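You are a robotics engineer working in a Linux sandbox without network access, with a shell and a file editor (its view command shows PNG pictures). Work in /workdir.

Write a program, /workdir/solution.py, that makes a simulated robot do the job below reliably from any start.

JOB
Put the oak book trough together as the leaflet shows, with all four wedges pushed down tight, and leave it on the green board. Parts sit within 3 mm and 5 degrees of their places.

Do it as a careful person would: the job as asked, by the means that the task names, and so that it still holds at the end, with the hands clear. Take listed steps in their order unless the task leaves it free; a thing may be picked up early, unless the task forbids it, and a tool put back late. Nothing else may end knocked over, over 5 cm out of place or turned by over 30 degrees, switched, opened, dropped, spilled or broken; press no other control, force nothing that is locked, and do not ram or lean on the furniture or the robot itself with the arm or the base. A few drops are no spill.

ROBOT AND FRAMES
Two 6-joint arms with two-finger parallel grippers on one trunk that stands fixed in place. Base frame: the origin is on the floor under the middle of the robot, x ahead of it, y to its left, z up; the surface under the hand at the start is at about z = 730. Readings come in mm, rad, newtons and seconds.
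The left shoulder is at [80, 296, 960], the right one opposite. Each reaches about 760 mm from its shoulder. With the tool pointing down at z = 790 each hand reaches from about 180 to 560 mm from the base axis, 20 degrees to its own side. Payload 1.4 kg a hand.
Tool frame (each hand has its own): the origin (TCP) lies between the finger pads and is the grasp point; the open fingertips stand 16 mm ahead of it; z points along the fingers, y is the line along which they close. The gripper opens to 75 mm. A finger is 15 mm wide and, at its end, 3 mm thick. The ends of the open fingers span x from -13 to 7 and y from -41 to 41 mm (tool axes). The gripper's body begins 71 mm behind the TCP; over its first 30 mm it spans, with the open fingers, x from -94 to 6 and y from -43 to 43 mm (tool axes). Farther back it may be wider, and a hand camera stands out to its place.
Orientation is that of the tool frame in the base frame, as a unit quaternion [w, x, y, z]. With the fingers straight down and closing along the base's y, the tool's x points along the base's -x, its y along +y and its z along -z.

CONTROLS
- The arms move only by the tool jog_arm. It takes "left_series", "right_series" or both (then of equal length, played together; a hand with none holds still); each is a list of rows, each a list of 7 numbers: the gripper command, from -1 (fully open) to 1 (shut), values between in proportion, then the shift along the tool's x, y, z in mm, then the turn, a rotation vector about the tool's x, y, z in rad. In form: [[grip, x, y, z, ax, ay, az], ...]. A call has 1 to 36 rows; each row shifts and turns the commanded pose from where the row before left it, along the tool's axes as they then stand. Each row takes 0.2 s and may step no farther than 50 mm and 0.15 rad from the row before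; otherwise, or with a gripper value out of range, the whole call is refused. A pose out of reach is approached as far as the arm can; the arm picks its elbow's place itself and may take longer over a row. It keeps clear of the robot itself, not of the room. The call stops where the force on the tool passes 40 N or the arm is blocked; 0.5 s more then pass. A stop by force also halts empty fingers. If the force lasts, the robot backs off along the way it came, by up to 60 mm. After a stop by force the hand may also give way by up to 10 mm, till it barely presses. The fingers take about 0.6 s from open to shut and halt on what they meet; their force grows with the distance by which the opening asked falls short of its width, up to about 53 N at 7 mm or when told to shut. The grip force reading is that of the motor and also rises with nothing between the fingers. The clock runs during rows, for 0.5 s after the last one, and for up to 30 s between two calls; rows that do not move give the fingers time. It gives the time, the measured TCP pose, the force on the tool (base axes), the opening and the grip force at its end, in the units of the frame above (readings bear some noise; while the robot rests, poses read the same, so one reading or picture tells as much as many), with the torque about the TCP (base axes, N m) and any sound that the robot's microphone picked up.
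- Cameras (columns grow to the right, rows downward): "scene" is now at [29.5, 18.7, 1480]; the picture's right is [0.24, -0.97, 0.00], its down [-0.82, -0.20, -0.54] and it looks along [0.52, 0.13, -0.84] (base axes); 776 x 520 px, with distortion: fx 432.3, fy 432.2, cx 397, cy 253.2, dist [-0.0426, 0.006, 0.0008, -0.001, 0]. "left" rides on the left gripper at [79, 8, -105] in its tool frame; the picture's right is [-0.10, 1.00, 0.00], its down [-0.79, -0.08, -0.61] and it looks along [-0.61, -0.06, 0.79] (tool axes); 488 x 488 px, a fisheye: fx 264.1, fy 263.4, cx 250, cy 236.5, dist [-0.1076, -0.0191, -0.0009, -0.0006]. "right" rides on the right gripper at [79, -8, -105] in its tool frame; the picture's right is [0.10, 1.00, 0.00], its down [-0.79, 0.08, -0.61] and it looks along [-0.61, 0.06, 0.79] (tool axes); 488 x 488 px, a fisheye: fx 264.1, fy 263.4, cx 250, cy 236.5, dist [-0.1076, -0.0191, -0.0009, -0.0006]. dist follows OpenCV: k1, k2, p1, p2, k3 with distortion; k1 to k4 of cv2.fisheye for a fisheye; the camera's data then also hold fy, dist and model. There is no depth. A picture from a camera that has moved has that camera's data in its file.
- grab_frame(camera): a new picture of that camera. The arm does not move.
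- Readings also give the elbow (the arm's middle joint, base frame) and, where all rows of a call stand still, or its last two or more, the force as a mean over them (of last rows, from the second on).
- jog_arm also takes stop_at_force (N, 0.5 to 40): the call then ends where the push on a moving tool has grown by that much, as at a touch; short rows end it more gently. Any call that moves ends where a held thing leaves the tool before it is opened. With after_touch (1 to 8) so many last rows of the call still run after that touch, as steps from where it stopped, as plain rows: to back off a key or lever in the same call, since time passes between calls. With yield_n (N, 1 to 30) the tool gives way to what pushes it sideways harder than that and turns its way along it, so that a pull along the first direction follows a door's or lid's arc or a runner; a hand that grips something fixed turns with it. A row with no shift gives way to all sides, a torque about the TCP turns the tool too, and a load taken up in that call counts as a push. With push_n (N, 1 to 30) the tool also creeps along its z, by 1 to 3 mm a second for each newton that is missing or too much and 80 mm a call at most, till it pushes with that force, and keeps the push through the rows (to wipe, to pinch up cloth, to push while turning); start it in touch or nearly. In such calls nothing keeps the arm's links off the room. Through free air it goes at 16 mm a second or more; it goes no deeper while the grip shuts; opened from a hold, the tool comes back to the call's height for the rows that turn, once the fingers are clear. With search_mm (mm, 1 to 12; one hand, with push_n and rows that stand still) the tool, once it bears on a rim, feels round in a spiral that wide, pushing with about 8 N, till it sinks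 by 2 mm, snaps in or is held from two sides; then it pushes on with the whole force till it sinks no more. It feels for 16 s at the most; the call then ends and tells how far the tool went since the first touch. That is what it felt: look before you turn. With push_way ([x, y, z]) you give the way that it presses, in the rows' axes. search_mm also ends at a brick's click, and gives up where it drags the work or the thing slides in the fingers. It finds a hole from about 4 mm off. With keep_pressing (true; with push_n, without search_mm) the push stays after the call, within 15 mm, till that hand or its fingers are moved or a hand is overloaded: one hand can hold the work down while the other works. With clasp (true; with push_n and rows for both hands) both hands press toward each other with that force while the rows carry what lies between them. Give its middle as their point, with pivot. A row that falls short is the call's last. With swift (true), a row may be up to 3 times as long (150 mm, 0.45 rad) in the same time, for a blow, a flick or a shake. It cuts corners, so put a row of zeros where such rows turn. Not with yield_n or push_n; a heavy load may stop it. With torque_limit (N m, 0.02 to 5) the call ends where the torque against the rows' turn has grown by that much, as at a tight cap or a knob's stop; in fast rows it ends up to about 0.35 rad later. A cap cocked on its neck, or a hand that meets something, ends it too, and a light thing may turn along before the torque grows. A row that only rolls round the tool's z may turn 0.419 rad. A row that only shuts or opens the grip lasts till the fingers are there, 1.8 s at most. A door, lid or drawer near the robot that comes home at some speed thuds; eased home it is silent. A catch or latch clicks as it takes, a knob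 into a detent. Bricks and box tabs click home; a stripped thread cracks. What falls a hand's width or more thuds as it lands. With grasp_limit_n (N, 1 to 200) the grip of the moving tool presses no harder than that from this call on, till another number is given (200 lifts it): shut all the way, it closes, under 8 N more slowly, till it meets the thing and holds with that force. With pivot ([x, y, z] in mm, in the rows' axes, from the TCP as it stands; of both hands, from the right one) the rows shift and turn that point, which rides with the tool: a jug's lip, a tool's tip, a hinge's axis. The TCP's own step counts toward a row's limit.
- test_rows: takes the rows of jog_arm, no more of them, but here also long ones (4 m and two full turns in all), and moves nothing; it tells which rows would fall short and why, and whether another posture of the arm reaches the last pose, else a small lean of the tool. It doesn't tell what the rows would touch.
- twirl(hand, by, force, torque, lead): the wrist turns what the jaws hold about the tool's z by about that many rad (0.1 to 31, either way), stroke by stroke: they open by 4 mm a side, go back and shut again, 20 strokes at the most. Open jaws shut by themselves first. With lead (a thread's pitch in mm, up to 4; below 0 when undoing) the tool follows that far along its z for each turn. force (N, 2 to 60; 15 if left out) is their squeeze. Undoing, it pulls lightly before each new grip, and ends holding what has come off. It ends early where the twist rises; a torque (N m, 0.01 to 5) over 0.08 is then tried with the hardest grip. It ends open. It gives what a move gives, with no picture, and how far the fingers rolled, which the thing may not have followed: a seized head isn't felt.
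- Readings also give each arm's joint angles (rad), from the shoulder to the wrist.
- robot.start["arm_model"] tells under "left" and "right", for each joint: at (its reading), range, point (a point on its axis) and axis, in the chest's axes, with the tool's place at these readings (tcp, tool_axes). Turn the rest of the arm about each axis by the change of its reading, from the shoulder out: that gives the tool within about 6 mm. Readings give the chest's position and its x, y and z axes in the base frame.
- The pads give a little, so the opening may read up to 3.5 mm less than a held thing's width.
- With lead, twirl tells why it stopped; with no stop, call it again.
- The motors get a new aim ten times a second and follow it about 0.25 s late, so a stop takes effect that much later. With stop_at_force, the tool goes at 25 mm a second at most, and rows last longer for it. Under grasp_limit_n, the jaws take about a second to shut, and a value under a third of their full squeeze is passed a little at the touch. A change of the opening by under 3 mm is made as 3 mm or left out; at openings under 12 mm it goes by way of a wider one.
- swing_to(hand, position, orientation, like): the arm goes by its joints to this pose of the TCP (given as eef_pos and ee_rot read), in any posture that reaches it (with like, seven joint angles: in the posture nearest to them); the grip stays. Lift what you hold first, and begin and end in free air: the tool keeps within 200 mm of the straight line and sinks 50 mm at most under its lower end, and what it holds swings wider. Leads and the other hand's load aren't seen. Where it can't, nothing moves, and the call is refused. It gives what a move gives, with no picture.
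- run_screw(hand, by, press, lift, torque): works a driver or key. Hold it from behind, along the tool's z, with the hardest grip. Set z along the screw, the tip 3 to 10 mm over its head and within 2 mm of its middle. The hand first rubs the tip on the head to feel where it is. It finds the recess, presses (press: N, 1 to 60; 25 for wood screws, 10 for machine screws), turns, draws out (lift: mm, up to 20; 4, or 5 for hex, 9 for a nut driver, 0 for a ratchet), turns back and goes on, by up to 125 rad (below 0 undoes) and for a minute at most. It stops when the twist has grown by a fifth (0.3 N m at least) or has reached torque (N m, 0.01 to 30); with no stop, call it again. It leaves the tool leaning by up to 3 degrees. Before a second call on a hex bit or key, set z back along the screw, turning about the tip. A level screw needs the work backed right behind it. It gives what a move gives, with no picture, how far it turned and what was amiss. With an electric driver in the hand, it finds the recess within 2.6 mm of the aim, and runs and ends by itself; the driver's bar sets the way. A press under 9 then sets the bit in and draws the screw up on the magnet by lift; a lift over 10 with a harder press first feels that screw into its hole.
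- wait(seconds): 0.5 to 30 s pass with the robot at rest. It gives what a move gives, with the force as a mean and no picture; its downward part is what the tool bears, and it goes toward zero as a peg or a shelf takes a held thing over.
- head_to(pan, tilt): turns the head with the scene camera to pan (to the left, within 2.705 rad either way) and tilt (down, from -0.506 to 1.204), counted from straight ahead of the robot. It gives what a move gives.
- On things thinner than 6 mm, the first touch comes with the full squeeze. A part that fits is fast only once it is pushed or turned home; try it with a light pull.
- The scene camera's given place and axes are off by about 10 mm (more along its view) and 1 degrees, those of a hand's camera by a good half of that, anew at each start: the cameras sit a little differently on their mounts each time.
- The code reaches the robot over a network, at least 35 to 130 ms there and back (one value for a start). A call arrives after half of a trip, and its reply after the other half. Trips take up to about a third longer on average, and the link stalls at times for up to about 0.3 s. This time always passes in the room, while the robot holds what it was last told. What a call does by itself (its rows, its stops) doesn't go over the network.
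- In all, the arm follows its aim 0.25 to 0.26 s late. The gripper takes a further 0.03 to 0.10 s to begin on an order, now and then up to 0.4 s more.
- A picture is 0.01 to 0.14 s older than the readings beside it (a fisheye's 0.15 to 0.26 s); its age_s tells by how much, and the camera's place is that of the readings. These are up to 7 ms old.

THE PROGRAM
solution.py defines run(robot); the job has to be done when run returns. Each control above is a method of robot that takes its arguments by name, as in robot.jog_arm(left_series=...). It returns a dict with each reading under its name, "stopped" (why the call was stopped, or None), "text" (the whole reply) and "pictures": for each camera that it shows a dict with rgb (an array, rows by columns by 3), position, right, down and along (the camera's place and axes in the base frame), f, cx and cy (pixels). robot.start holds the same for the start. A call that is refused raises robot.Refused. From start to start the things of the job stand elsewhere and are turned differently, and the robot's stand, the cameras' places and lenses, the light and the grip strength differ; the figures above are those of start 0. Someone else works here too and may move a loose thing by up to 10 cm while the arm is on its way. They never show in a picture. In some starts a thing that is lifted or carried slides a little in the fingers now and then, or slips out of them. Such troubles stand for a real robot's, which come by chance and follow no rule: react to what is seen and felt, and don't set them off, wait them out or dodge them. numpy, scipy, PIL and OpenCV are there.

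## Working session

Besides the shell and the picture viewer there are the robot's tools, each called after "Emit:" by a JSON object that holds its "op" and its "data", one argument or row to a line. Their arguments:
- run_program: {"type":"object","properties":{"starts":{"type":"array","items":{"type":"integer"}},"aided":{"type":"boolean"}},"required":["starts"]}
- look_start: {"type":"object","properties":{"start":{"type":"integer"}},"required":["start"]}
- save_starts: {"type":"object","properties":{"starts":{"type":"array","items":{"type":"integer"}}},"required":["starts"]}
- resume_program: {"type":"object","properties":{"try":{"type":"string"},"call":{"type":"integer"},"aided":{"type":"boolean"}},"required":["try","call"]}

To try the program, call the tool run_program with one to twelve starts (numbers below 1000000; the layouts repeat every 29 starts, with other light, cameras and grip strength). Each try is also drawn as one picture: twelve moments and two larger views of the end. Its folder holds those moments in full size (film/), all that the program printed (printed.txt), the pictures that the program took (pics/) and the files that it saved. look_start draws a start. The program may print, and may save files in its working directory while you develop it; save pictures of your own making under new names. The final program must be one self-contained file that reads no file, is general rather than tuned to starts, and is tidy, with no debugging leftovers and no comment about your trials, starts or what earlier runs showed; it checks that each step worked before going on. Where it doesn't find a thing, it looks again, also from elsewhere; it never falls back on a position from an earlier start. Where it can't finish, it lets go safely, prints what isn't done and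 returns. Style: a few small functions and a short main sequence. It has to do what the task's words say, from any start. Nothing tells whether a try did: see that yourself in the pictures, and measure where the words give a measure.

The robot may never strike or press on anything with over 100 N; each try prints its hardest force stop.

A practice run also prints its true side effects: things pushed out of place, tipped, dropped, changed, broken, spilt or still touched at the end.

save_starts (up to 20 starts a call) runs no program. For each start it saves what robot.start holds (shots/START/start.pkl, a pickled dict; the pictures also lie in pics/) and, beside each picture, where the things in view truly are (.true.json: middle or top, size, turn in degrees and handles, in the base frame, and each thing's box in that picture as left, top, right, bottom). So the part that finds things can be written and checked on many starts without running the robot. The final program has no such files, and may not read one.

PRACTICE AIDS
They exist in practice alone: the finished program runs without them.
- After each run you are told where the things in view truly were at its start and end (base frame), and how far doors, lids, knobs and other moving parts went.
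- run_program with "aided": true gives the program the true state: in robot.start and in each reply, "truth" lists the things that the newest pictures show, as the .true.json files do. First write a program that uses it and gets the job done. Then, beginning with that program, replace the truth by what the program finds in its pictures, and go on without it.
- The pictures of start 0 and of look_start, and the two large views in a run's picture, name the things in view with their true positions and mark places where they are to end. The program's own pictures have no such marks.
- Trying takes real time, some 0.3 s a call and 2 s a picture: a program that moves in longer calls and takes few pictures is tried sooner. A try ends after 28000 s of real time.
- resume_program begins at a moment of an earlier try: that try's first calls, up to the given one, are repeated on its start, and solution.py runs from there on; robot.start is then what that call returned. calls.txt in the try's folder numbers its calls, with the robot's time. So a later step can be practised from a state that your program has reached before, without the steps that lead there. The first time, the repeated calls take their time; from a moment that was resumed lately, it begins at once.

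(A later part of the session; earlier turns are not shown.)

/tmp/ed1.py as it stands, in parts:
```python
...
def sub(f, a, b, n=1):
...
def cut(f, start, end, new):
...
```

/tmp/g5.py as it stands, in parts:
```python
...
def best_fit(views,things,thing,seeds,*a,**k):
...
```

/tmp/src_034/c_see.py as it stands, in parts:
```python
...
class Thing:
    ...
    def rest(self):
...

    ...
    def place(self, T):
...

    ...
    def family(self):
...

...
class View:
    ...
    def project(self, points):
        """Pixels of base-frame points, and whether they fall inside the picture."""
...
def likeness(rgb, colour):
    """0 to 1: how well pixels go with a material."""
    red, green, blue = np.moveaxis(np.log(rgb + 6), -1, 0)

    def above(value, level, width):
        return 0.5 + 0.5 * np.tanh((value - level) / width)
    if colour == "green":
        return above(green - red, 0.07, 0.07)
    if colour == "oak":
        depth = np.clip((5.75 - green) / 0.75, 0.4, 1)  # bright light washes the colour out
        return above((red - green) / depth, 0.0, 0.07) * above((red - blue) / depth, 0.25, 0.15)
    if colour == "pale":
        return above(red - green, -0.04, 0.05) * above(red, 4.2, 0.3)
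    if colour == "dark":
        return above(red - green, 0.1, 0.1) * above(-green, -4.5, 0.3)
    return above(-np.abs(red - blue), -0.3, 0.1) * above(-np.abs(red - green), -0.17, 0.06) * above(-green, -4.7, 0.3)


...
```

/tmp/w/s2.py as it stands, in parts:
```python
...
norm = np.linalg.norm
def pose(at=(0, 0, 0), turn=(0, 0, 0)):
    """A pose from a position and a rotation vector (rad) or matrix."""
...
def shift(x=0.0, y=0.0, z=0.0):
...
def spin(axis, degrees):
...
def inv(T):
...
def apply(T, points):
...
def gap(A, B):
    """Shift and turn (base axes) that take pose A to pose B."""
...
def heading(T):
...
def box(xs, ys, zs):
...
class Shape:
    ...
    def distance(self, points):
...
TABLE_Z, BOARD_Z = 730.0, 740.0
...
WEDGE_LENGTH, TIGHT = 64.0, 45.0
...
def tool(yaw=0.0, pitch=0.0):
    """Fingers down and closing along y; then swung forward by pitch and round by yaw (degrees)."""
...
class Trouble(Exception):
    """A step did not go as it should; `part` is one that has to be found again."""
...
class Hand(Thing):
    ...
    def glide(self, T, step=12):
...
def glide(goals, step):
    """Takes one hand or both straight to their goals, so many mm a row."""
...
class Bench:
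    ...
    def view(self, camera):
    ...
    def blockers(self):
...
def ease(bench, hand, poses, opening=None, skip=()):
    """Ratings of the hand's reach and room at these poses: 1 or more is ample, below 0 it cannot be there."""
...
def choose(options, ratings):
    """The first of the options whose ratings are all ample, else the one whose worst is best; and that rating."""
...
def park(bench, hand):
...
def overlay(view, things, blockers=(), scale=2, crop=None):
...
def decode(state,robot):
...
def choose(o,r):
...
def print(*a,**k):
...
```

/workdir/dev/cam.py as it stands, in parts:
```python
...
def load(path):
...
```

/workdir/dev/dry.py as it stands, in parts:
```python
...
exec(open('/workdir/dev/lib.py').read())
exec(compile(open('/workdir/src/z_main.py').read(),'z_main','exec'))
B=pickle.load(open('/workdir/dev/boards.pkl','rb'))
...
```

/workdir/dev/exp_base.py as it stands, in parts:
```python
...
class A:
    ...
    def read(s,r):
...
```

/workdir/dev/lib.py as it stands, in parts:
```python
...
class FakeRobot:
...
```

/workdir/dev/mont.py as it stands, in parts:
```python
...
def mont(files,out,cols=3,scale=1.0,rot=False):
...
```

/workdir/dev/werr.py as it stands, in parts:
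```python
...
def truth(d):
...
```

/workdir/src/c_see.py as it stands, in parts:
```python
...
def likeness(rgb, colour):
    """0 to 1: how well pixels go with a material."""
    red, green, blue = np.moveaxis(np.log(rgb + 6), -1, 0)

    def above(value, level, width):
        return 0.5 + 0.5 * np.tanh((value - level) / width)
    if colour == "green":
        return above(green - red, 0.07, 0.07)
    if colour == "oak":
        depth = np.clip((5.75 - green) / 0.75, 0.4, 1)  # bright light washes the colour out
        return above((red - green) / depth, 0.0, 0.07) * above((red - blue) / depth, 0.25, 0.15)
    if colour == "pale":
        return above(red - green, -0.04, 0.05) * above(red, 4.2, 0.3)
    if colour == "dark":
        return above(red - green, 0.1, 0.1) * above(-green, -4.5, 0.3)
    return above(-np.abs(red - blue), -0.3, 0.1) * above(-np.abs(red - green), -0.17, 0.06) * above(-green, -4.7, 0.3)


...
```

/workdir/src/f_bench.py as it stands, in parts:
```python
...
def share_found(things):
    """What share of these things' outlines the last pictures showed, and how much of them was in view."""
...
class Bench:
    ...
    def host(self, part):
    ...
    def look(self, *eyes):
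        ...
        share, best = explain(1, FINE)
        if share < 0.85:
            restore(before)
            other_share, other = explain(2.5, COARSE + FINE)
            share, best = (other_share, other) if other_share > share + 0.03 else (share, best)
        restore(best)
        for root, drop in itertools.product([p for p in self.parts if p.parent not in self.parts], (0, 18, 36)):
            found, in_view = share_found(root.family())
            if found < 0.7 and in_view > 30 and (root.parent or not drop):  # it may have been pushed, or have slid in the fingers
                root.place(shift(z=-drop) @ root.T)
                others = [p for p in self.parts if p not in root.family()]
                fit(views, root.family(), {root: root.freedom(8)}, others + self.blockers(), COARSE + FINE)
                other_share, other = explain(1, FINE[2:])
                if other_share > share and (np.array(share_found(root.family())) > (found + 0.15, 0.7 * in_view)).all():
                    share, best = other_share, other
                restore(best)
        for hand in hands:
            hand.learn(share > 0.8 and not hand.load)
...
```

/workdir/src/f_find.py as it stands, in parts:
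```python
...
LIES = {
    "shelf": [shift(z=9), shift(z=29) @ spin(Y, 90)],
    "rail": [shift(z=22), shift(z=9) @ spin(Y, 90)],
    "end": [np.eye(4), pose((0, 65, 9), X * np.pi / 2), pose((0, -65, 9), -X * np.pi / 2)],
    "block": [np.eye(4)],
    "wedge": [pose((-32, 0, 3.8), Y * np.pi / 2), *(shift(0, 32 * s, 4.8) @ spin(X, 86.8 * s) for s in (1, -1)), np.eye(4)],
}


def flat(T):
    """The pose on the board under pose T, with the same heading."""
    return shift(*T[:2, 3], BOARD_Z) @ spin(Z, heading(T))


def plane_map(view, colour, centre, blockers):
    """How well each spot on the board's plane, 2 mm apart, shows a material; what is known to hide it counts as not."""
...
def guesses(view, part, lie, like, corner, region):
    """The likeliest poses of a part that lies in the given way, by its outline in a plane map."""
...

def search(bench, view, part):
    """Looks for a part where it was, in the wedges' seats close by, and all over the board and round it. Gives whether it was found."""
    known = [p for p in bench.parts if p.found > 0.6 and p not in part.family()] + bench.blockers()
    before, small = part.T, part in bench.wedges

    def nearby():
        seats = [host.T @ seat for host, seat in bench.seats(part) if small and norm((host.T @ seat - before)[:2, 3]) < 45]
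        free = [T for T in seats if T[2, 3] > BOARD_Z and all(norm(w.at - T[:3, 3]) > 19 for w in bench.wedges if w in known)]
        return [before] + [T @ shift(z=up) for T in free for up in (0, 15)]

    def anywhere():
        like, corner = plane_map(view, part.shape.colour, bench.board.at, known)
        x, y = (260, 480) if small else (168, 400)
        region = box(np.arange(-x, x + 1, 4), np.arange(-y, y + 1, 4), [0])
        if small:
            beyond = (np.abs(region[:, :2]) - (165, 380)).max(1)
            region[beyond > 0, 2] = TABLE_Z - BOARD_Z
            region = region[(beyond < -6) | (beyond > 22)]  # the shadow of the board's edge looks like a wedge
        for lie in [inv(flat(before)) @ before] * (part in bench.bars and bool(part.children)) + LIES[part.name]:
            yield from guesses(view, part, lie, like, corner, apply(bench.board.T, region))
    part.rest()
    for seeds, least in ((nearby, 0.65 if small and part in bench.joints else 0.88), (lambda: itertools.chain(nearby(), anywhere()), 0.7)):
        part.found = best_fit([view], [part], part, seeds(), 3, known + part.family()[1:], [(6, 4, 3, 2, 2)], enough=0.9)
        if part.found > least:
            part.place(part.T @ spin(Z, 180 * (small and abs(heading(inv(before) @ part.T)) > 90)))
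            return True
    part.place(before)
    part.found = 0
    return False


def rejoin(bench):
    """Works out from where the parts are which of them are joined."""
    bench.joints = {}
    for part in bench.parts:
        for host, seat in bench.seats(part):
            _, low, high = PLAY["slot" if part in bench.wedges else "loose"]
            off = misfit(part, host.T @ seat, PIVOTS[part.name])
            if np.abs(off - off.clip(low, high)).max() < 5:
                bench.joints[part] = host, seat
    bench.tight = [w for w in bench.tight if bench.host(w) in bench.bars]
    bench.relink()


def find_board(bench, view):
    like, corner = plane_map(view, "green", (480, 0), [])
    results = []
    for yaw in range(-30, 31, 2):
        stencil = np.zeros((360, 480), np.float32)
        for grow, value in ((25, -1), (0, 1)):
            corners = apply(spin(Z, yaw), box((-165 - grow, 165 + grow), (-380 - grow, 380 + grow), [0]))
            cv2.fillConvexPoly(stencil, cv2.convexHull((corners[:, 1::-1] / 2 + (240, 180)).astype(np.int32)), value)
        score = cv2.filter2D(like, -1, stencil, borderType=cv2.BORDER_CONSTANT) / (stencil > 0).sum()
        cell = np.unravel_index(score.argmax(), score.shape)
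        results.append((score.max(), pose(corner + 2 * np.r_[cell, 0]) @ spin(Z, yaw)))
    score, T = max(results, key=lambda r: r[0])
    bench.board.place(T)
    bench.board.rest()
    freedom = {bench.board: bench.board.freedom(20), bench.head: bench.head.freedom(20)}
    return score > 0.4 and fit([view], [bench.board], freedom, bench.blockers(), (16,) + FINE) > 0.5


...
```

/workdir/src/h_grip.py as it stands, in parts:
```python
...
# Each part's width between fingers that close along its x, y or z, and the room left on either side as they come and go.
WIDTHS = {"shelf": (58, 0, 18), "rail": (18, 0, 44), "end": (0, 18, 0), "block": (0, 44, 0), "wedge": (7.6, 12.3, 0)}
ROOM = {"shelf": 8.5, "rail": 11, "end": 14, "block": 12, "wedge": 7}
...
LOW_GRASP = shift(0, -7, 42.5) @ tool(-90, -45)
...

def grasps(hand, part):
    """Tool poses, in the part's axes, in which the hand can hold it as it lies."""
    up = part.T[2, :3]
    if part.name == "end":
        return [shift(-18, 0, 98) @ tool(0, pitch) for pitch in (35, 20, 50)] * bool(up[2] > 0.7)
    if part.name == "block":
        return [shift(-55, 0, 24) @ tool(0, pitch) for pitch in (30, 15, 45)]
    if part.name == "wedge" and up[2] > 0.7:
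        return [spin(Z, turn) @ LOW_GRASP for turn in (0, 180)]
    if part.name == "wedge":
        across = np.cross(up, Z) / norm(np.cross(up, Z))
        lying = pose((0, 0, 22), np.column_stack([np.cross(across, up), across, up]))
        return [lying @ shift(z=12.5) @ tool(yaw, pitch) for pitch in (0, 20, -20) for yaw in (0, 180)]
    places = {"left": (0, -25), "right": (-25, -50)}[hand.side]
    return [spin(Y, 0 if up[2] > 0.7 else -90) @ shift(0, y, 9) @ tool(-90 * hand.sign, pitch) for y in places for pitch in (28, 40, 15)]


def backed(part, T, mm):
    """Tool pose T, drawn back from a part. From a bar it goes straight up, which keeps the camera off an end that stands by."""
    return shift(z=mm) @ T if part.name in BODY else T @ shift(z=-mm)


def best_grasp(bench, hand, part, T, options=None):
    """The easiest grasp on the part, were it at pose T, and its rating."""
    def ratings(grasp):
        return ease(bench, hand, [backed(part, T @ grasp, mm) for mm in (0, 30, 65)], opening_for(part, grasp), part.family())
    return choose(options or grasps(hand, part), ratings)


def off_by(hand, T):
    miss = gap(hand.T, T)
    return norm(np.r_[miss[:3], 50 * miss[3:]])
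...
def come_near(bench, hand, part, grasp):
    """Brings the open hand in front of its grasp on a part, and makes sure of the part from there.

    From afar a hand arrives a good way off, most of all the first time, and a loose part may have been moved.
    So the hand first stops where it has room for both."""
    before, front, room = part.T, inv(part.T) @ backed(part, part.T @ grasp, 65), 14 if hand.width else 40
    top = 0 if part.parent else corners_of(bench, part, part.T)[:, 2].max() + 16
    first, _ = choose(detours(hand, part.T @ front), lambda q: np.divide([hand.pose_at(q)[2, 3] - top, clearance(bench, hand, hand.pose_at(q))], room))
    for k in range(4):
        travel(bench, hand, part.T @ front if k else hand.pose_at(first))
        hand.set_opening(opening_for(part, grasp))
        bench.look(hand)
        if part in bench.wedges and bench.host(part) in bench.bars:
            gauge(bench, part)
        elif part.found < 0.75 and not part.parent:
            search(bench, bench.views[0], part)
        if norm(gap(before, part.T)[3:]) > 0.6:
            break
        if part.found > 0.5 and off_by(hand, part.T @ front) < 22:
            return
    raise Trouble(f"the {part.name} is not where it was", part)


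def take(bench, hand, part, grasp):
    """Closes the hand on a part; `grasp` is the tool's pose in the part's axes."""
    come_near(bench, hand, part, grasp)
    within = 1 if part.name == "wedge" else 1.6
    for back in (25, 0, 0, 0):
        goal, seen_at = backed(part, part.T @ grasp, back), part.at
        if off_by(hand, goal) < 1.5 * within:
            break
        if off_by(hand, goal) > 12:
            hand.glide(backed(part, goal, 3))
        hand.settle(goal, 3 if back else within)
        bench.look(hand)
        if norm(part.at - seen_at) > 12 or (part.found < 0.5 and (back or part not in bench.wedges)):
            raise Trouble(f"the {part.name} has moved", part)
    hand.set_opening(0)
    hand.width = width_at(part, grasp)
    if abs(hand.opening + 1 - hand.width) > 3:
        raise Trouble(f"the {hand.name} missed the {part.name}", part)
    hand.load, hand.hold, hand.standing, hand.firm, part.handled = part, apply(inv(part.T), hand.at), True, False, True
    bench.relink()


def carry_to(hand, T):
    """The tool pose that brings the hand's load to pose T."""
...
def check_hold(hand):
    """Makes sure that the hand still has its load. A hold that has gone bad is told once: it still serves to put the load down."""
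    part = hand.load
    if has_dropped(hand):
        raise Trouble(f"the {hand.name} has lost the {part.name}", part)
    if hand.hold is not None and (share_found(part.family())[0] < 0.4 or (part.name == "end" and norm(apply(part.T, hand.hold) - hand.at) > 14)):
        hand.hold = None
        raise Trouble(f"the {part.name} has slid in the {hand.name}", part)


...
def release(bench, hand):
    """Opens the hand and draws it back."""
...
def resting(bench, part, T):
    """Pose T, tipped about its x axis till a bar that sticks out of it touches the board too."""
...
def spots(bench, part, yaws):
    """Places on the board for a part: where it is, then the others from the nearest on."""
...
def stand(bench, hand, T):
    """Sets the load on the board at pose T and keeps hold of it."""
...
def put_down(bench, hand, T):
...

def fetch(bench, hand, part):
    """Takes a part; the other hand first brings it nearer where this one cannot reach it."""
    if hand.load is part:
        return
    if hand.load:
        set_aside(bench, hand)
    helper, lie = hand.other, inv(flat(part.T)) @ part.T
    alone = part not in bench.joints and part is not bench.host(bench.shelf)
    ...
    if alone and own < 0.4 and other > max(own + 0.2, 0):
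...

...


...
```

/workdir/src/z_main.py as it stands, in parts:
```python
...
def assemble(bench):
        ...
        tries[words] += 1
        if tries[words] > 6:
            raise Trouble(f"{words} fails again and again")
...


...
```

```bash
cd /workdir; cat > /tmp/e4.py <<'EOF'
exec(open('/tmp/ed1.py').read())
sub('c_see.py','''        return above(green - red, 0.07, 0.07)
''','''        return above(green - red, 0.07, 0.07) * above(2 * green - red - blue, 0.12, 0.06)
''')
sub('f_find.py','''    "wedge": [pose((-32, 0, 3.8), Y * np.pi / 2), *(shift(0, 32 * s, 4.8) @ spin(X, 86.8 * s) for s in (1, -1)), np.eye(4)],
}
''','''    "wedge": [np.eye(4), pose((-32, 0, 3.8), Y * np.pi / 2), *(shift(0, 32 * s, 4.8) @ spin(X, 86.8 * s) for s in (1, -1))],
}
# Where to look, in the board's axes. The shadow of the board's edge is left out, since it looks like a wedge.
ON_BOARD = box(range(-160, 161, 4), range(-376, 377, 4), [0])
OFF_BOARD = np.array([p for p in box(range(-160, 261, 4), range(-460, 461, 4), [TABLE_Z - BOARD_Z]) if p[0] > 185 or abs(p[1]) > 400])
''')
cut('f_find.py','    def anywhere():','def rejoin(','''    def anywhere(region):
        like, corner = plane_map(view, part.shape.colour, bench.board.at, known)
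        for lie in [inv(flat(before)) @ before] * (part in bench.bars and bool(part.children)) + LIES[part.name]:
            yield from guesses(view, part, lie, like, corner, apply(bench.board.T, region))
    part.rest()
    for seeds, least in ((nearby, 0.65 if small and part in bench.joints else 0.88), (itertools.chain(nearby, anywhere(ON_BOARD)), 0.7), (anywhere(OFF_BOARD), 0.8)):
        part.found = best_fit([view], [part], part, seeds, 3, known + part.family()[1:], [(6, 4, 3, 2, 2)], enough=0.9)
        if part.found > least:
            part.place(part.T @ spin(Z, 180 * (small and abs(heading(inv(before) @ part.T)) > 90)))
            return True
    part.place(before)
    part.found = 0
    return False


''')
cut('f_find.py','    before, small = part.T','    def anywhere(','''    before, small = part.T, part in bench.wedges
    seats = [host.T @ seat for host, seat in bench.seats(part) if small and norm((host.T @ seat - before)[:2, 3]) < 45]
    free = [T for T in seats if T[2, 3] > BOARD_Z and all(norm(w.at - T[:3, 3]) > 19 for w in bench.wedges if w in known)]
    nearby = [before] + [T @ shift(z=up) for T in free for up in (0, 15)]

''')
sub('c_see.py','''    results = []
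    for seed in seeds:
        thing.place(seed)''','''    results = [(0, thing.T)]
    for seed in seeds:
        thing.place(seed)''')
sub('f_bench.py','''            if found < 0.7 and in_view > 30 and (root.parent or not drop):  # it may have been pushed, or have slid in the fingers
''','''            may_slide = root.parent and root not in self.wedges
            if found < 0.7 and in_view > 30 and (may_slide or not (drop or root.parent and root.parent.firm)):  # it may have been pushed, or have slid in the fingers
''')
sub('h_grip.py','''    if hand.hold is not None and (share_found(part.family())[0] < 0.4 or (part.name == "end" and norm(apply(part.T, hand.hold) - hand.at) > 14)):
        hand.hold = None
''','''    if hand.hold is None or hand.firm:
        return
    if share_found(part.family())[0] < 0.4 or (part.name == "end" and norm(apply(part.T, hand.hold) - hand.at) > 14):
        hand.hold = None
''')
sub('h_grip.py','hand.glide(backed(part, goal, 3))','hand.glide(backed(part, goal, 4), 12 if back else 6)')
sub('h_grip.py','"wedge": (7.6, 12.3, 0)}','"wedge": (7.6, 12.3, WEDGE_LENGTH)}')
cut('h_grip.py','def grasps(','def backed(','''def grasps(hand, part):
    """Tool poses, in the part's axes, in which the hand can hold it as it lies."""
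    up = part.T[2, :3]
    if part.name == "end":
        return [shift(-18, 0, 98) @ tool(0, pitch) for pitch in (35, 20, 50)] * bool(up[2] > 0.7)
    if part.name == "block":
        return [shift(-55, 0, 24) @ tool(0, pitch) for pitch in (30, 15, 45)]
    if part.name == "wedge":
        return [spin(Z, turn) @ LOW_GRASP for turn in (0, 180)] if up[2] > 0.7 else pinches(part, 22, (0, 180), (0, 20, -20))
    places = {"left": (0, -25), "right": (-25, -50)}[hand.side]
    return [spin(Y, 0 if up[2] > 0.7 else -90) @ shift(0, y, 9) @ tool(-90 * hand.sign, pitch) for y in places for pitch in (28, 40, 15)]


def pinches(wedge, along, yaws, pitches):
    """Grasps with the fingertips on a wedge that lies flat, so far from its tip; at yaw 0 they close across it."""
    up = wedge.T[2, :3]
    across = np.cross(up, Z) / norm(np.cross(up, Z))
    lying = pose((0, 0, along), np.column_stack([np.cross(across, up), across, up]))
    return [lying @ shift(z=abs(pitch) / 9) @ tool(yaw, pitch) @ shift(z=-12.5) for pitch in pitches for yaw in yaws]


def rough_grasps(hand, part):
    """Grasps that will do to move a part elsewhere."""
    if part.name != "wedge":
        return grasps(hand, part)
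    if part.T[2, 2] > 0.7:
        return [shift(z=50) @ tool(yaw, pitch) for pitch in (0, 30, -30, 55, -55) for yaw in (0, 90, 180, 270)]
    return [g for along, yaws in ((32, (0, 180, 90, 270)), (12, (0, 180)), (52, (0, 180))) for g in pinches(part, along, yaws, (0, 25, -25, 42, -42))]


''')
cut('h_grip.py','def fetch(','XXXX' and None,'''def bring_nearer(bench, mover, grasp, hand, part):
    """The mover puts a part where the hand can get at it."""
    if mover.load:
        set_aside(bench, mover)
    lie = inv(flat(part.T)) @ part.T
    take(bench, mover, part, grasp)

    def ratings(T):
        yield from ease(bench, mover, [carry_to(mover, T)], mover.opening + 17)
        yield 1.3 * best_grasp(bench, hand, part, T)[1]
    yaws = range(0, 360, 45) if part in bench.wedges else (0, -12, -24)
    put_down(bench, mover, choose([T @ lie for T in spots(bench, part, yaws)], ratings)[0])
    park(bench, mover)


def fetch(bench, hand, part):
    """Takes a part. Where the hand cannot get at it well, it is first put in a better place."""
    if hand.load is part:
        return
    if hand.load:
        set_aside(bench, hand)
    grasp, rating = best_grasp(bench, hand, part, part.T)
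    if rating < 0.4 and part not in bench.joints and part is not bench.host(bench.shelf):
        ways = [(*best_grasp(bench, mover, part, part.T, rough_grasps(mover, part)), mover) for mover in (hand.other, hand)]
        rough, better, mover = max(ways, key=lambda way: way[1])
        if better > max(rating + 0.2, -0.3):
            bring_nearer(bench, mover, rough, hand, part)
            grasp, rating = best_grasp(bench, hand, part, part.T)
    if rating < -0.3:
        raise Trouble(f"the {hand.name} cannot get at the {part.name}", part)
    take(bench, hand, part, grasp)


def set_aside(bench, hand):
    """Puts the hand's load down on the nearest free place; a wedge well away from the rest, as it may topple."""
    part, small = hand.load, hand.load in bench.wedges

    def ratings(T):
        if small:
            yield min(p.shape.distance(apply(inv(p.T), T[None, :3, 3]))[0] for p in bench.parts if p is not part) / 70
        yield from ease(bench, hand, [backed(part, carry_to(hand, T), mm) for mm in (0, 45)], hand.opening + 20)
    if not hand.standing:
        lie = min(LIES[part.name], key=lambda L: max((L @ inv(part.T) @ hand.T)[2, 2], -0.55))
        places = [resting(bench, part, T @ lie) for T in spots(bench, part, range(0, 360, 45) if small else (0, -20, 20))]
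        stand(bench, hand, choose(places, ratings)[0])
    if bench.shelf in part.family()[1:]:
        stand(bench, hand, resting(bench, part, flat(part.T)))
    release(bench, hand)
''')
sub('z_main.py','tries[words] > 6','tries[words] > 8')
EOF
python3 /tmp/e4.py; sed -i 's/LIES\[.wedge.\]\[lie\]/LIES["wedge"][(lie+1)%4]/g' /tmp/g2.py; python3 /tmp/g5.py | head -30; python3 /tmp/g2.py 1 > /tmp/d1.txt 2>&1 & python3 /tmp/g2.py 2 > /tmp/d2.txt 2>&1; wait; cat /tmp/d1.txt /tmp/d2.txt | sed 's/trial\///g' | grep -vE "ok cpu [0-9]+ (\[helper\]; )?(\[ho\])?$"
```

```text
[ 390. -147.  747.] [-0.7  0.7  0.1] -> [ 386. -149.  747.] 0.40/20
[ 390. -147.  747.] [-0.7  0.7  0.1] -> [ 386. -149.  747.] 0.40/20
False
[[83. 64. 52.]
 [77. 61. 50.]
 [59. 49. 40.]
 [40. 39. 31.]
 [42. 50. 43.]
 [47. 60. 54.]
 [47. 62. 56.]
 [47. 63. 57.]
 [49. 66. 59.]] [0.79 0.8  0.76 0.14 0.01 0.   0.   0.   0.  ]
26 1 lie 1 6 124 yaw 121 ok cpu 10 pick_up/fetch/bring_nearer/take/take l gap -4.4; pick_up/fetch/bring_nearer/take/take l gap -2.9; [helper]; pick_up/fetch/bring_nearer/put_down/put_down/stand/lift l gap -6.4; 
27 1 lie 0 56 86 yaw -92 FAIL the right hand cannot get at the wedge cpu 1 
2 1 lie 3 -58 13 yaw -15 ok cpu 9 choose bring_nearer 0.32; [helper]; [ho]
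24 1 lie 0 -4 129 yaw -112 ok cpu 10 [helper]; choose travel 0.47; [ho]
2 1 lie 3 -59 -1 yaw -14 ok cpu 9 choose bring_nearer 0.32; [helper]; [ho]
16 1 lie 0 59 196 yaw -41 FAIL the left hand cannot reach its place cpu 0 
12 1 lie 3 -24 278 yaw -14 ok cpu 10 pick_up/fetch/bring_nearer/take/take l gap 0.1; pick_up/fetch/bring_nearer/take/take l gap -0.7; choose bring_nearer 0.44; [helper]; pick_up/fetch/bring_nearer/put_down/put_down/rele
22 1 lie 0 65 164 yaw -175 FAIL the left hand has no free way cpu 6 [helper]; choose travel -0.36
```

```bash
cd /workdir; cat > /tmp/e5.py <<'EOF'
exec(open('/tmp/ed1.py').read())
sub('c_see.py','''    if colour == "dark":
        return above(red - green, 0.1, 0.1) * above(-green, -4.5, 0.3)
''','''    if colour in ("dark", "drab"):
        return above(red - green, 0.1 if colour == "dark" else -0.08, 0.1) * above(-green, -4.5, 0.3)
''')
sub('f_find.py','plane_map(view, part.shape.colour, bench','plane_map(view, "drab" if small else part.shape.colour, bench')
EOF
python3 /tmp/e5.py; cat > /tmp/g6.py <<'EOF'
exec(open('/workdir/dev/lib.py').read())
import re,os
for d in sorted(glob.glob('/workdir/runs/03[4-9]_*')+glob.glob('/workdir/runs/04*')):
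    fs=sorted(glob.glob(d+'/s[0-9][0-9][0-9].pkl'))[1:3]
    for f in fs:
        state,pics=pickle.load(open(f,'rb')); r=FakeRobot(pics); b,_=decode(state,r)
        loose=[w for w in b.wedges if w not in b.joints and all(h.load is not w for h in b.hands)]
        if not loose: continue
        w=loose[0]; k=int(f[-7:-4]); v=b.view(b.head.camera)
        tr=[np.array(m.group(2).split(),float) for l in open(d+'/truth.txt') if (m:=re.match(r'(\d+) \S+ dark wedge \[(.*?)\]',l)) and 3<int(m.group(1))<=k]
        w.place(shift(z=BOARD_Z-apply(w.T,w.shape.corners)[:,2].min())@w.T); w.found=0
        t=time.time(); ok=search(b,v,w); c=apply(w.T,(0,0,32))
        print(d[-11:],k,ok,'%.2f/%d'%(w.found,w.in_view),c.round(),'up' if w.T[2,2]>.7 else 'flat','err %.0f'%min(norm(c-x) for x in tr),'last',tr[-1],'%.1fs'%(time.time()-t))
EOF
python3 /tmp/g6.py
```

```text
034_start85 44 True 0.88/23 [ 330. -204.  772.] up err 20 last [ 314. -215.  772.] 0.6s
034_start85 48 True 0.94/17 [ 330. -203.  772.] up err 20 last [ 314. -215.  772.] 0.2s
034_start86 37 True 0.91/23 [ 341. -135.  747.] flat err 33 last [ 358. -148.  772.] 0.3s
034_start86 41 True 1.00/12 [ 369. -153.  772.] up err 12 last [ 358. -148.  772.] 0.1s
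034_start88 40 True 1.00/12 [381.  -4. 772.] up err 15 last [369.   6. 772.] 0.2s
034_start88 44 True 1.00/12 [378.  -4. 772.] up err 13 last [369.   6. 772.] 0.2s
034_start89 41 True 0.95/20 [367. -64. 744.] flat err 15 last [371. -78. 747.] 0.2s
034_start89 43 True 0.95/20 [367. -64. 744.] flat err 15 last [371. -78. 747.] 0.3s
034_start90 36 True 0.81/19 [ 501. -289.  772.] up err 24 last [ 371. -251.  777.] 0.4s
034_start90 42 True 0.92/11 [ 405. -267.  778.] up err 11 last [ 494. -270.  777.] 0.1s
034_start91 46 True 1.00/21 [ 403. -338.  744.] flat err 34 last [ 370. -319.  774.] 0.2s
034_start92 40 True 0.90/21 [ 445. -392.  744.] flat err 43 last [ 251. -404.  734.] 0.3s
034_start92 43 False 0.00/22 [ 350. -180.  772.] up err 125 last [ 251. -404.  734.] 0.6s
034_start93 38 True 1.00/15 [337. 303. 772.] up err 1 last [338. 303. 772.] 0.2s
034_start93 42 True 0.93/15 [338. 303. 772.] up err 1 last [338. 303. 772.] 0.1s
034_start94 45 True 0.93/14 [424. 266. 772.] up err 8 last [421. 259. 772.] 0.2s
034_start94 47 True 0.86/17 [ 469. -346.  772.] up err 21 last [421. 259. 772.] 0.4s
034_start96 35 True 0.77/18 [ 354. -150.  772.] up err 5 last [ 352. -145.  772.] 0.3s
37_start100 139 True 1.00/20 [ 361. -126.  747.] flat err 8 last [ 362. -134.  747.] 0.2s
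37_start103 83 True 1.00/17 [ 401. -160.  747.] flat err 5 last [ 397. -161.  747.] 0.0s
037_start97 139 True 0.71/19 [ 480. -278.  772.] up err 15 last [483. -41. 747.] 0.7s
037_start97 140 True 0.94/16 [665. 106. 737.] flat err 235 last [483. -41. 747.] 0.3s
```

```bash
cd /workdir; cat > /tmp/e6.py <<'EOF'
exec(open('/tmp/ed1.py').read())
cut('f_find.py','# Where to look,','def flat(','''# Where to look, in the board's axes: on it, and beside it clear of its edge's shadow.
REGION = np.vstack([box(range(-160, 161, 4), range(-376, 377, 4), [0]),
                    *(box(range(-160, 161, 4), side * np.arange(400, 461, 4), [TABLE_Z - BOARD_Z]) for side in (1, -1))])


''')
cut('f_find.py','def search(','def rejoin(','''def search(bench, view, part):
    """Looks for a part where it was or in a seat close by, then round there, then all over. Gives whether it was found."""
    others = [p for p in bench.parts if p not in part.family()]
    known = [p for p in others if p.found > 0.6 or (p in bench.wedges and p not in bench.lost and p.parent.found > 0.6)] + bench.blockers()
    before, small, region = part.T, part in bench.wedges, apply(bench.board.T, REGION)
    seats = [host.T @ seat for host, seat in bench.seats(part) if small and norm((host.T @ seat - before)[:2, 3]) < 45]
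    free = [T for T in seats if T[2, 3] > BOARD_Z and all(norm(w.at - T[:3, 3]) > 19 for w in bench.wedges if w in known)]
    nearby = [before] + [T @ shift(z=up) for T in free for up in (0, 15)]

    def within(mm):
        yield from nearby
        like, corner = plane_map(view, "drab" if small else part.shape.colour, bench.board.at, known)
        for lie in [inv(flat(before)) @ before] * (part in bench.bars and bool(part.children)) + LIES[part.name]:
            yield from guesses(view, part, lie, like, corner, region[norm(region - before[:3, 3], axis=1) < mm])
    part.rest()
    for seeds, least in ((nearby, 0.65 if small and part in bench.joints else 0.88), (within(170), 0.78), (within(np.inf), 0.85 if small else 0.7)):
        part.found = best_fit([view], [part], part, seeds, 3, known + part.family()[1:], [(6, 4, 3, 2, 2)], enough=0.9)
        if part.found > least:
            part.place(part.T @ spin(Z, 180 * (small and abs(heading(inv(before) @ part.T)) > 90)))
            return True
    part.place(before)
    part.found = 0
    return False


''')
sub('f_find.py','and p not in bench.lost and p.parent.found > 0.6)]','and p.parent in others and p.parent.found > 0.6)]')
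sub('c_see.py','results = [(0, thing.T)]','results = []')
sub('h_grip.py','''        if norm(gap(before, part.T)[3:]) > 0.6:
            break
''','''        if norm(gap(before, part.T)[3:]) > 0.6:
            raise Trouble(f"the {part.name} lies otherwise than it did")
''')
EOF
python3 /tmp/e6.py; cat >> /tmp/g6.py <<'EOF'
        if min(norm(c-x) for x in tr)>10:
            px=(v.project(np.array([(c+tr[-1])/2]))[0][0]*4).astype(int); im=overlay(v,[w],b.blockers(),4)[px[1]-170:px[1]+170,px[0]-200:px[0]+200].copy(); cv2.putText(im,d[-3:]+' %d'%k,(5,20),0,0.7,(255,255,0),2); ims.append(im)
mont(ims,'/tmp/a.png',4)
EOF
sed -i 's/^import re,os/import re,os; ims=[]/' /tmp/g6.py; python3 /tmp/g6.py
```

```text
034_start85 44 True 0.88/23 [ 330. -204.  772.] up err 20 last [ 314. -215.  772.] 0.4s
034_start85 48 True 0.87/24 [606. 152. 747.] flat err 450 last [ 314. -215.  772.] 0.3s
034_start86 37 True 0.91/23 [ 341. -135.  747.] flat err 33 last [ 358. -148.  772.] 0.2s
034_start86 41 True 1.00/12 [ 369. -153.  772.] up err 12 last [ 358. -148.  772.] 0.1s
034_start88 40 True 1.00/12 [381.  -4. 772.] up err 15 last [369.   6. 772.] 0.1s
034_start88 44 True 1.00/12 [378.  -4. 772.] up err 13 last [369.   6. 772.] 0.2s
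034_start89 41 True 0.95/20 [367. -64. 744.] flat err 15 last [371. -78. 747.] 0.1s
034_start89 43 True 0.95/20 [367. -64. 744.] flat err 15 last [371. -78. 747.] 0.1s
034_start90 36 True 0.81/19 [ 406. -269.  772.] up err 14 last [ 371. -251.  777.] 0.3s
034_start90 42 True 0.83/15 [ 360. -257.  793.] up err 19 last [ 494. -270.  777.] 0.2s
034_start91 46 True 1.00/21 [ 403. -338.  744.] flat err 34 last [ 370. -319.  774.] 0.2s
034_start92 40 True 0.87/19 [ 399. -360.  744.] flat err 35 last [ 251. -404.  734.] 0.3s
034_start92 43 False 0.00/27 [ 350. -180.  772.] up err 125 last [ 251. -404.  734.] 0.5s
034_start93 38 True 1.00/15 [337. 303. 772.] up err 1 last [338. 303. 772.] 0.1s
034_start93 42 True 0.83/18 [650.  20. 747.] flat err 315 last [338. 303. 772.] 0.1s
034_start94 45 True 0.93/14 [424. 266. 772.] up err 8 last [421. 259. 772.] 0.2s
034_start94 47 True 0.86/17 [ 469. -346.  772.] up err 21 last [421. 259. 772.] 0.5s
034_start96 35 False 0.00/18 [357. -86. 772.] up err 59 last [ 352. -145.  772.] 0.5s
37_start100 139 True 1.00/20 [ 361. -126.  747.] flat err 8 last [ 362. -134.  747.] 0.2s
37_start103 83 True 1.00/17 [ 401. -160.  747.] flat err 5 last [ 397. -161.  747.] 0.0s
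037_start97 139 True 0.81/18 [436. 141. 744.] flat err 89 last [483. -41. 747.] 0.4s
037_start97 140 False 0.00/21 [202. 158. 772.] up err 149 last [483. -41. 747.] 0.2s
```

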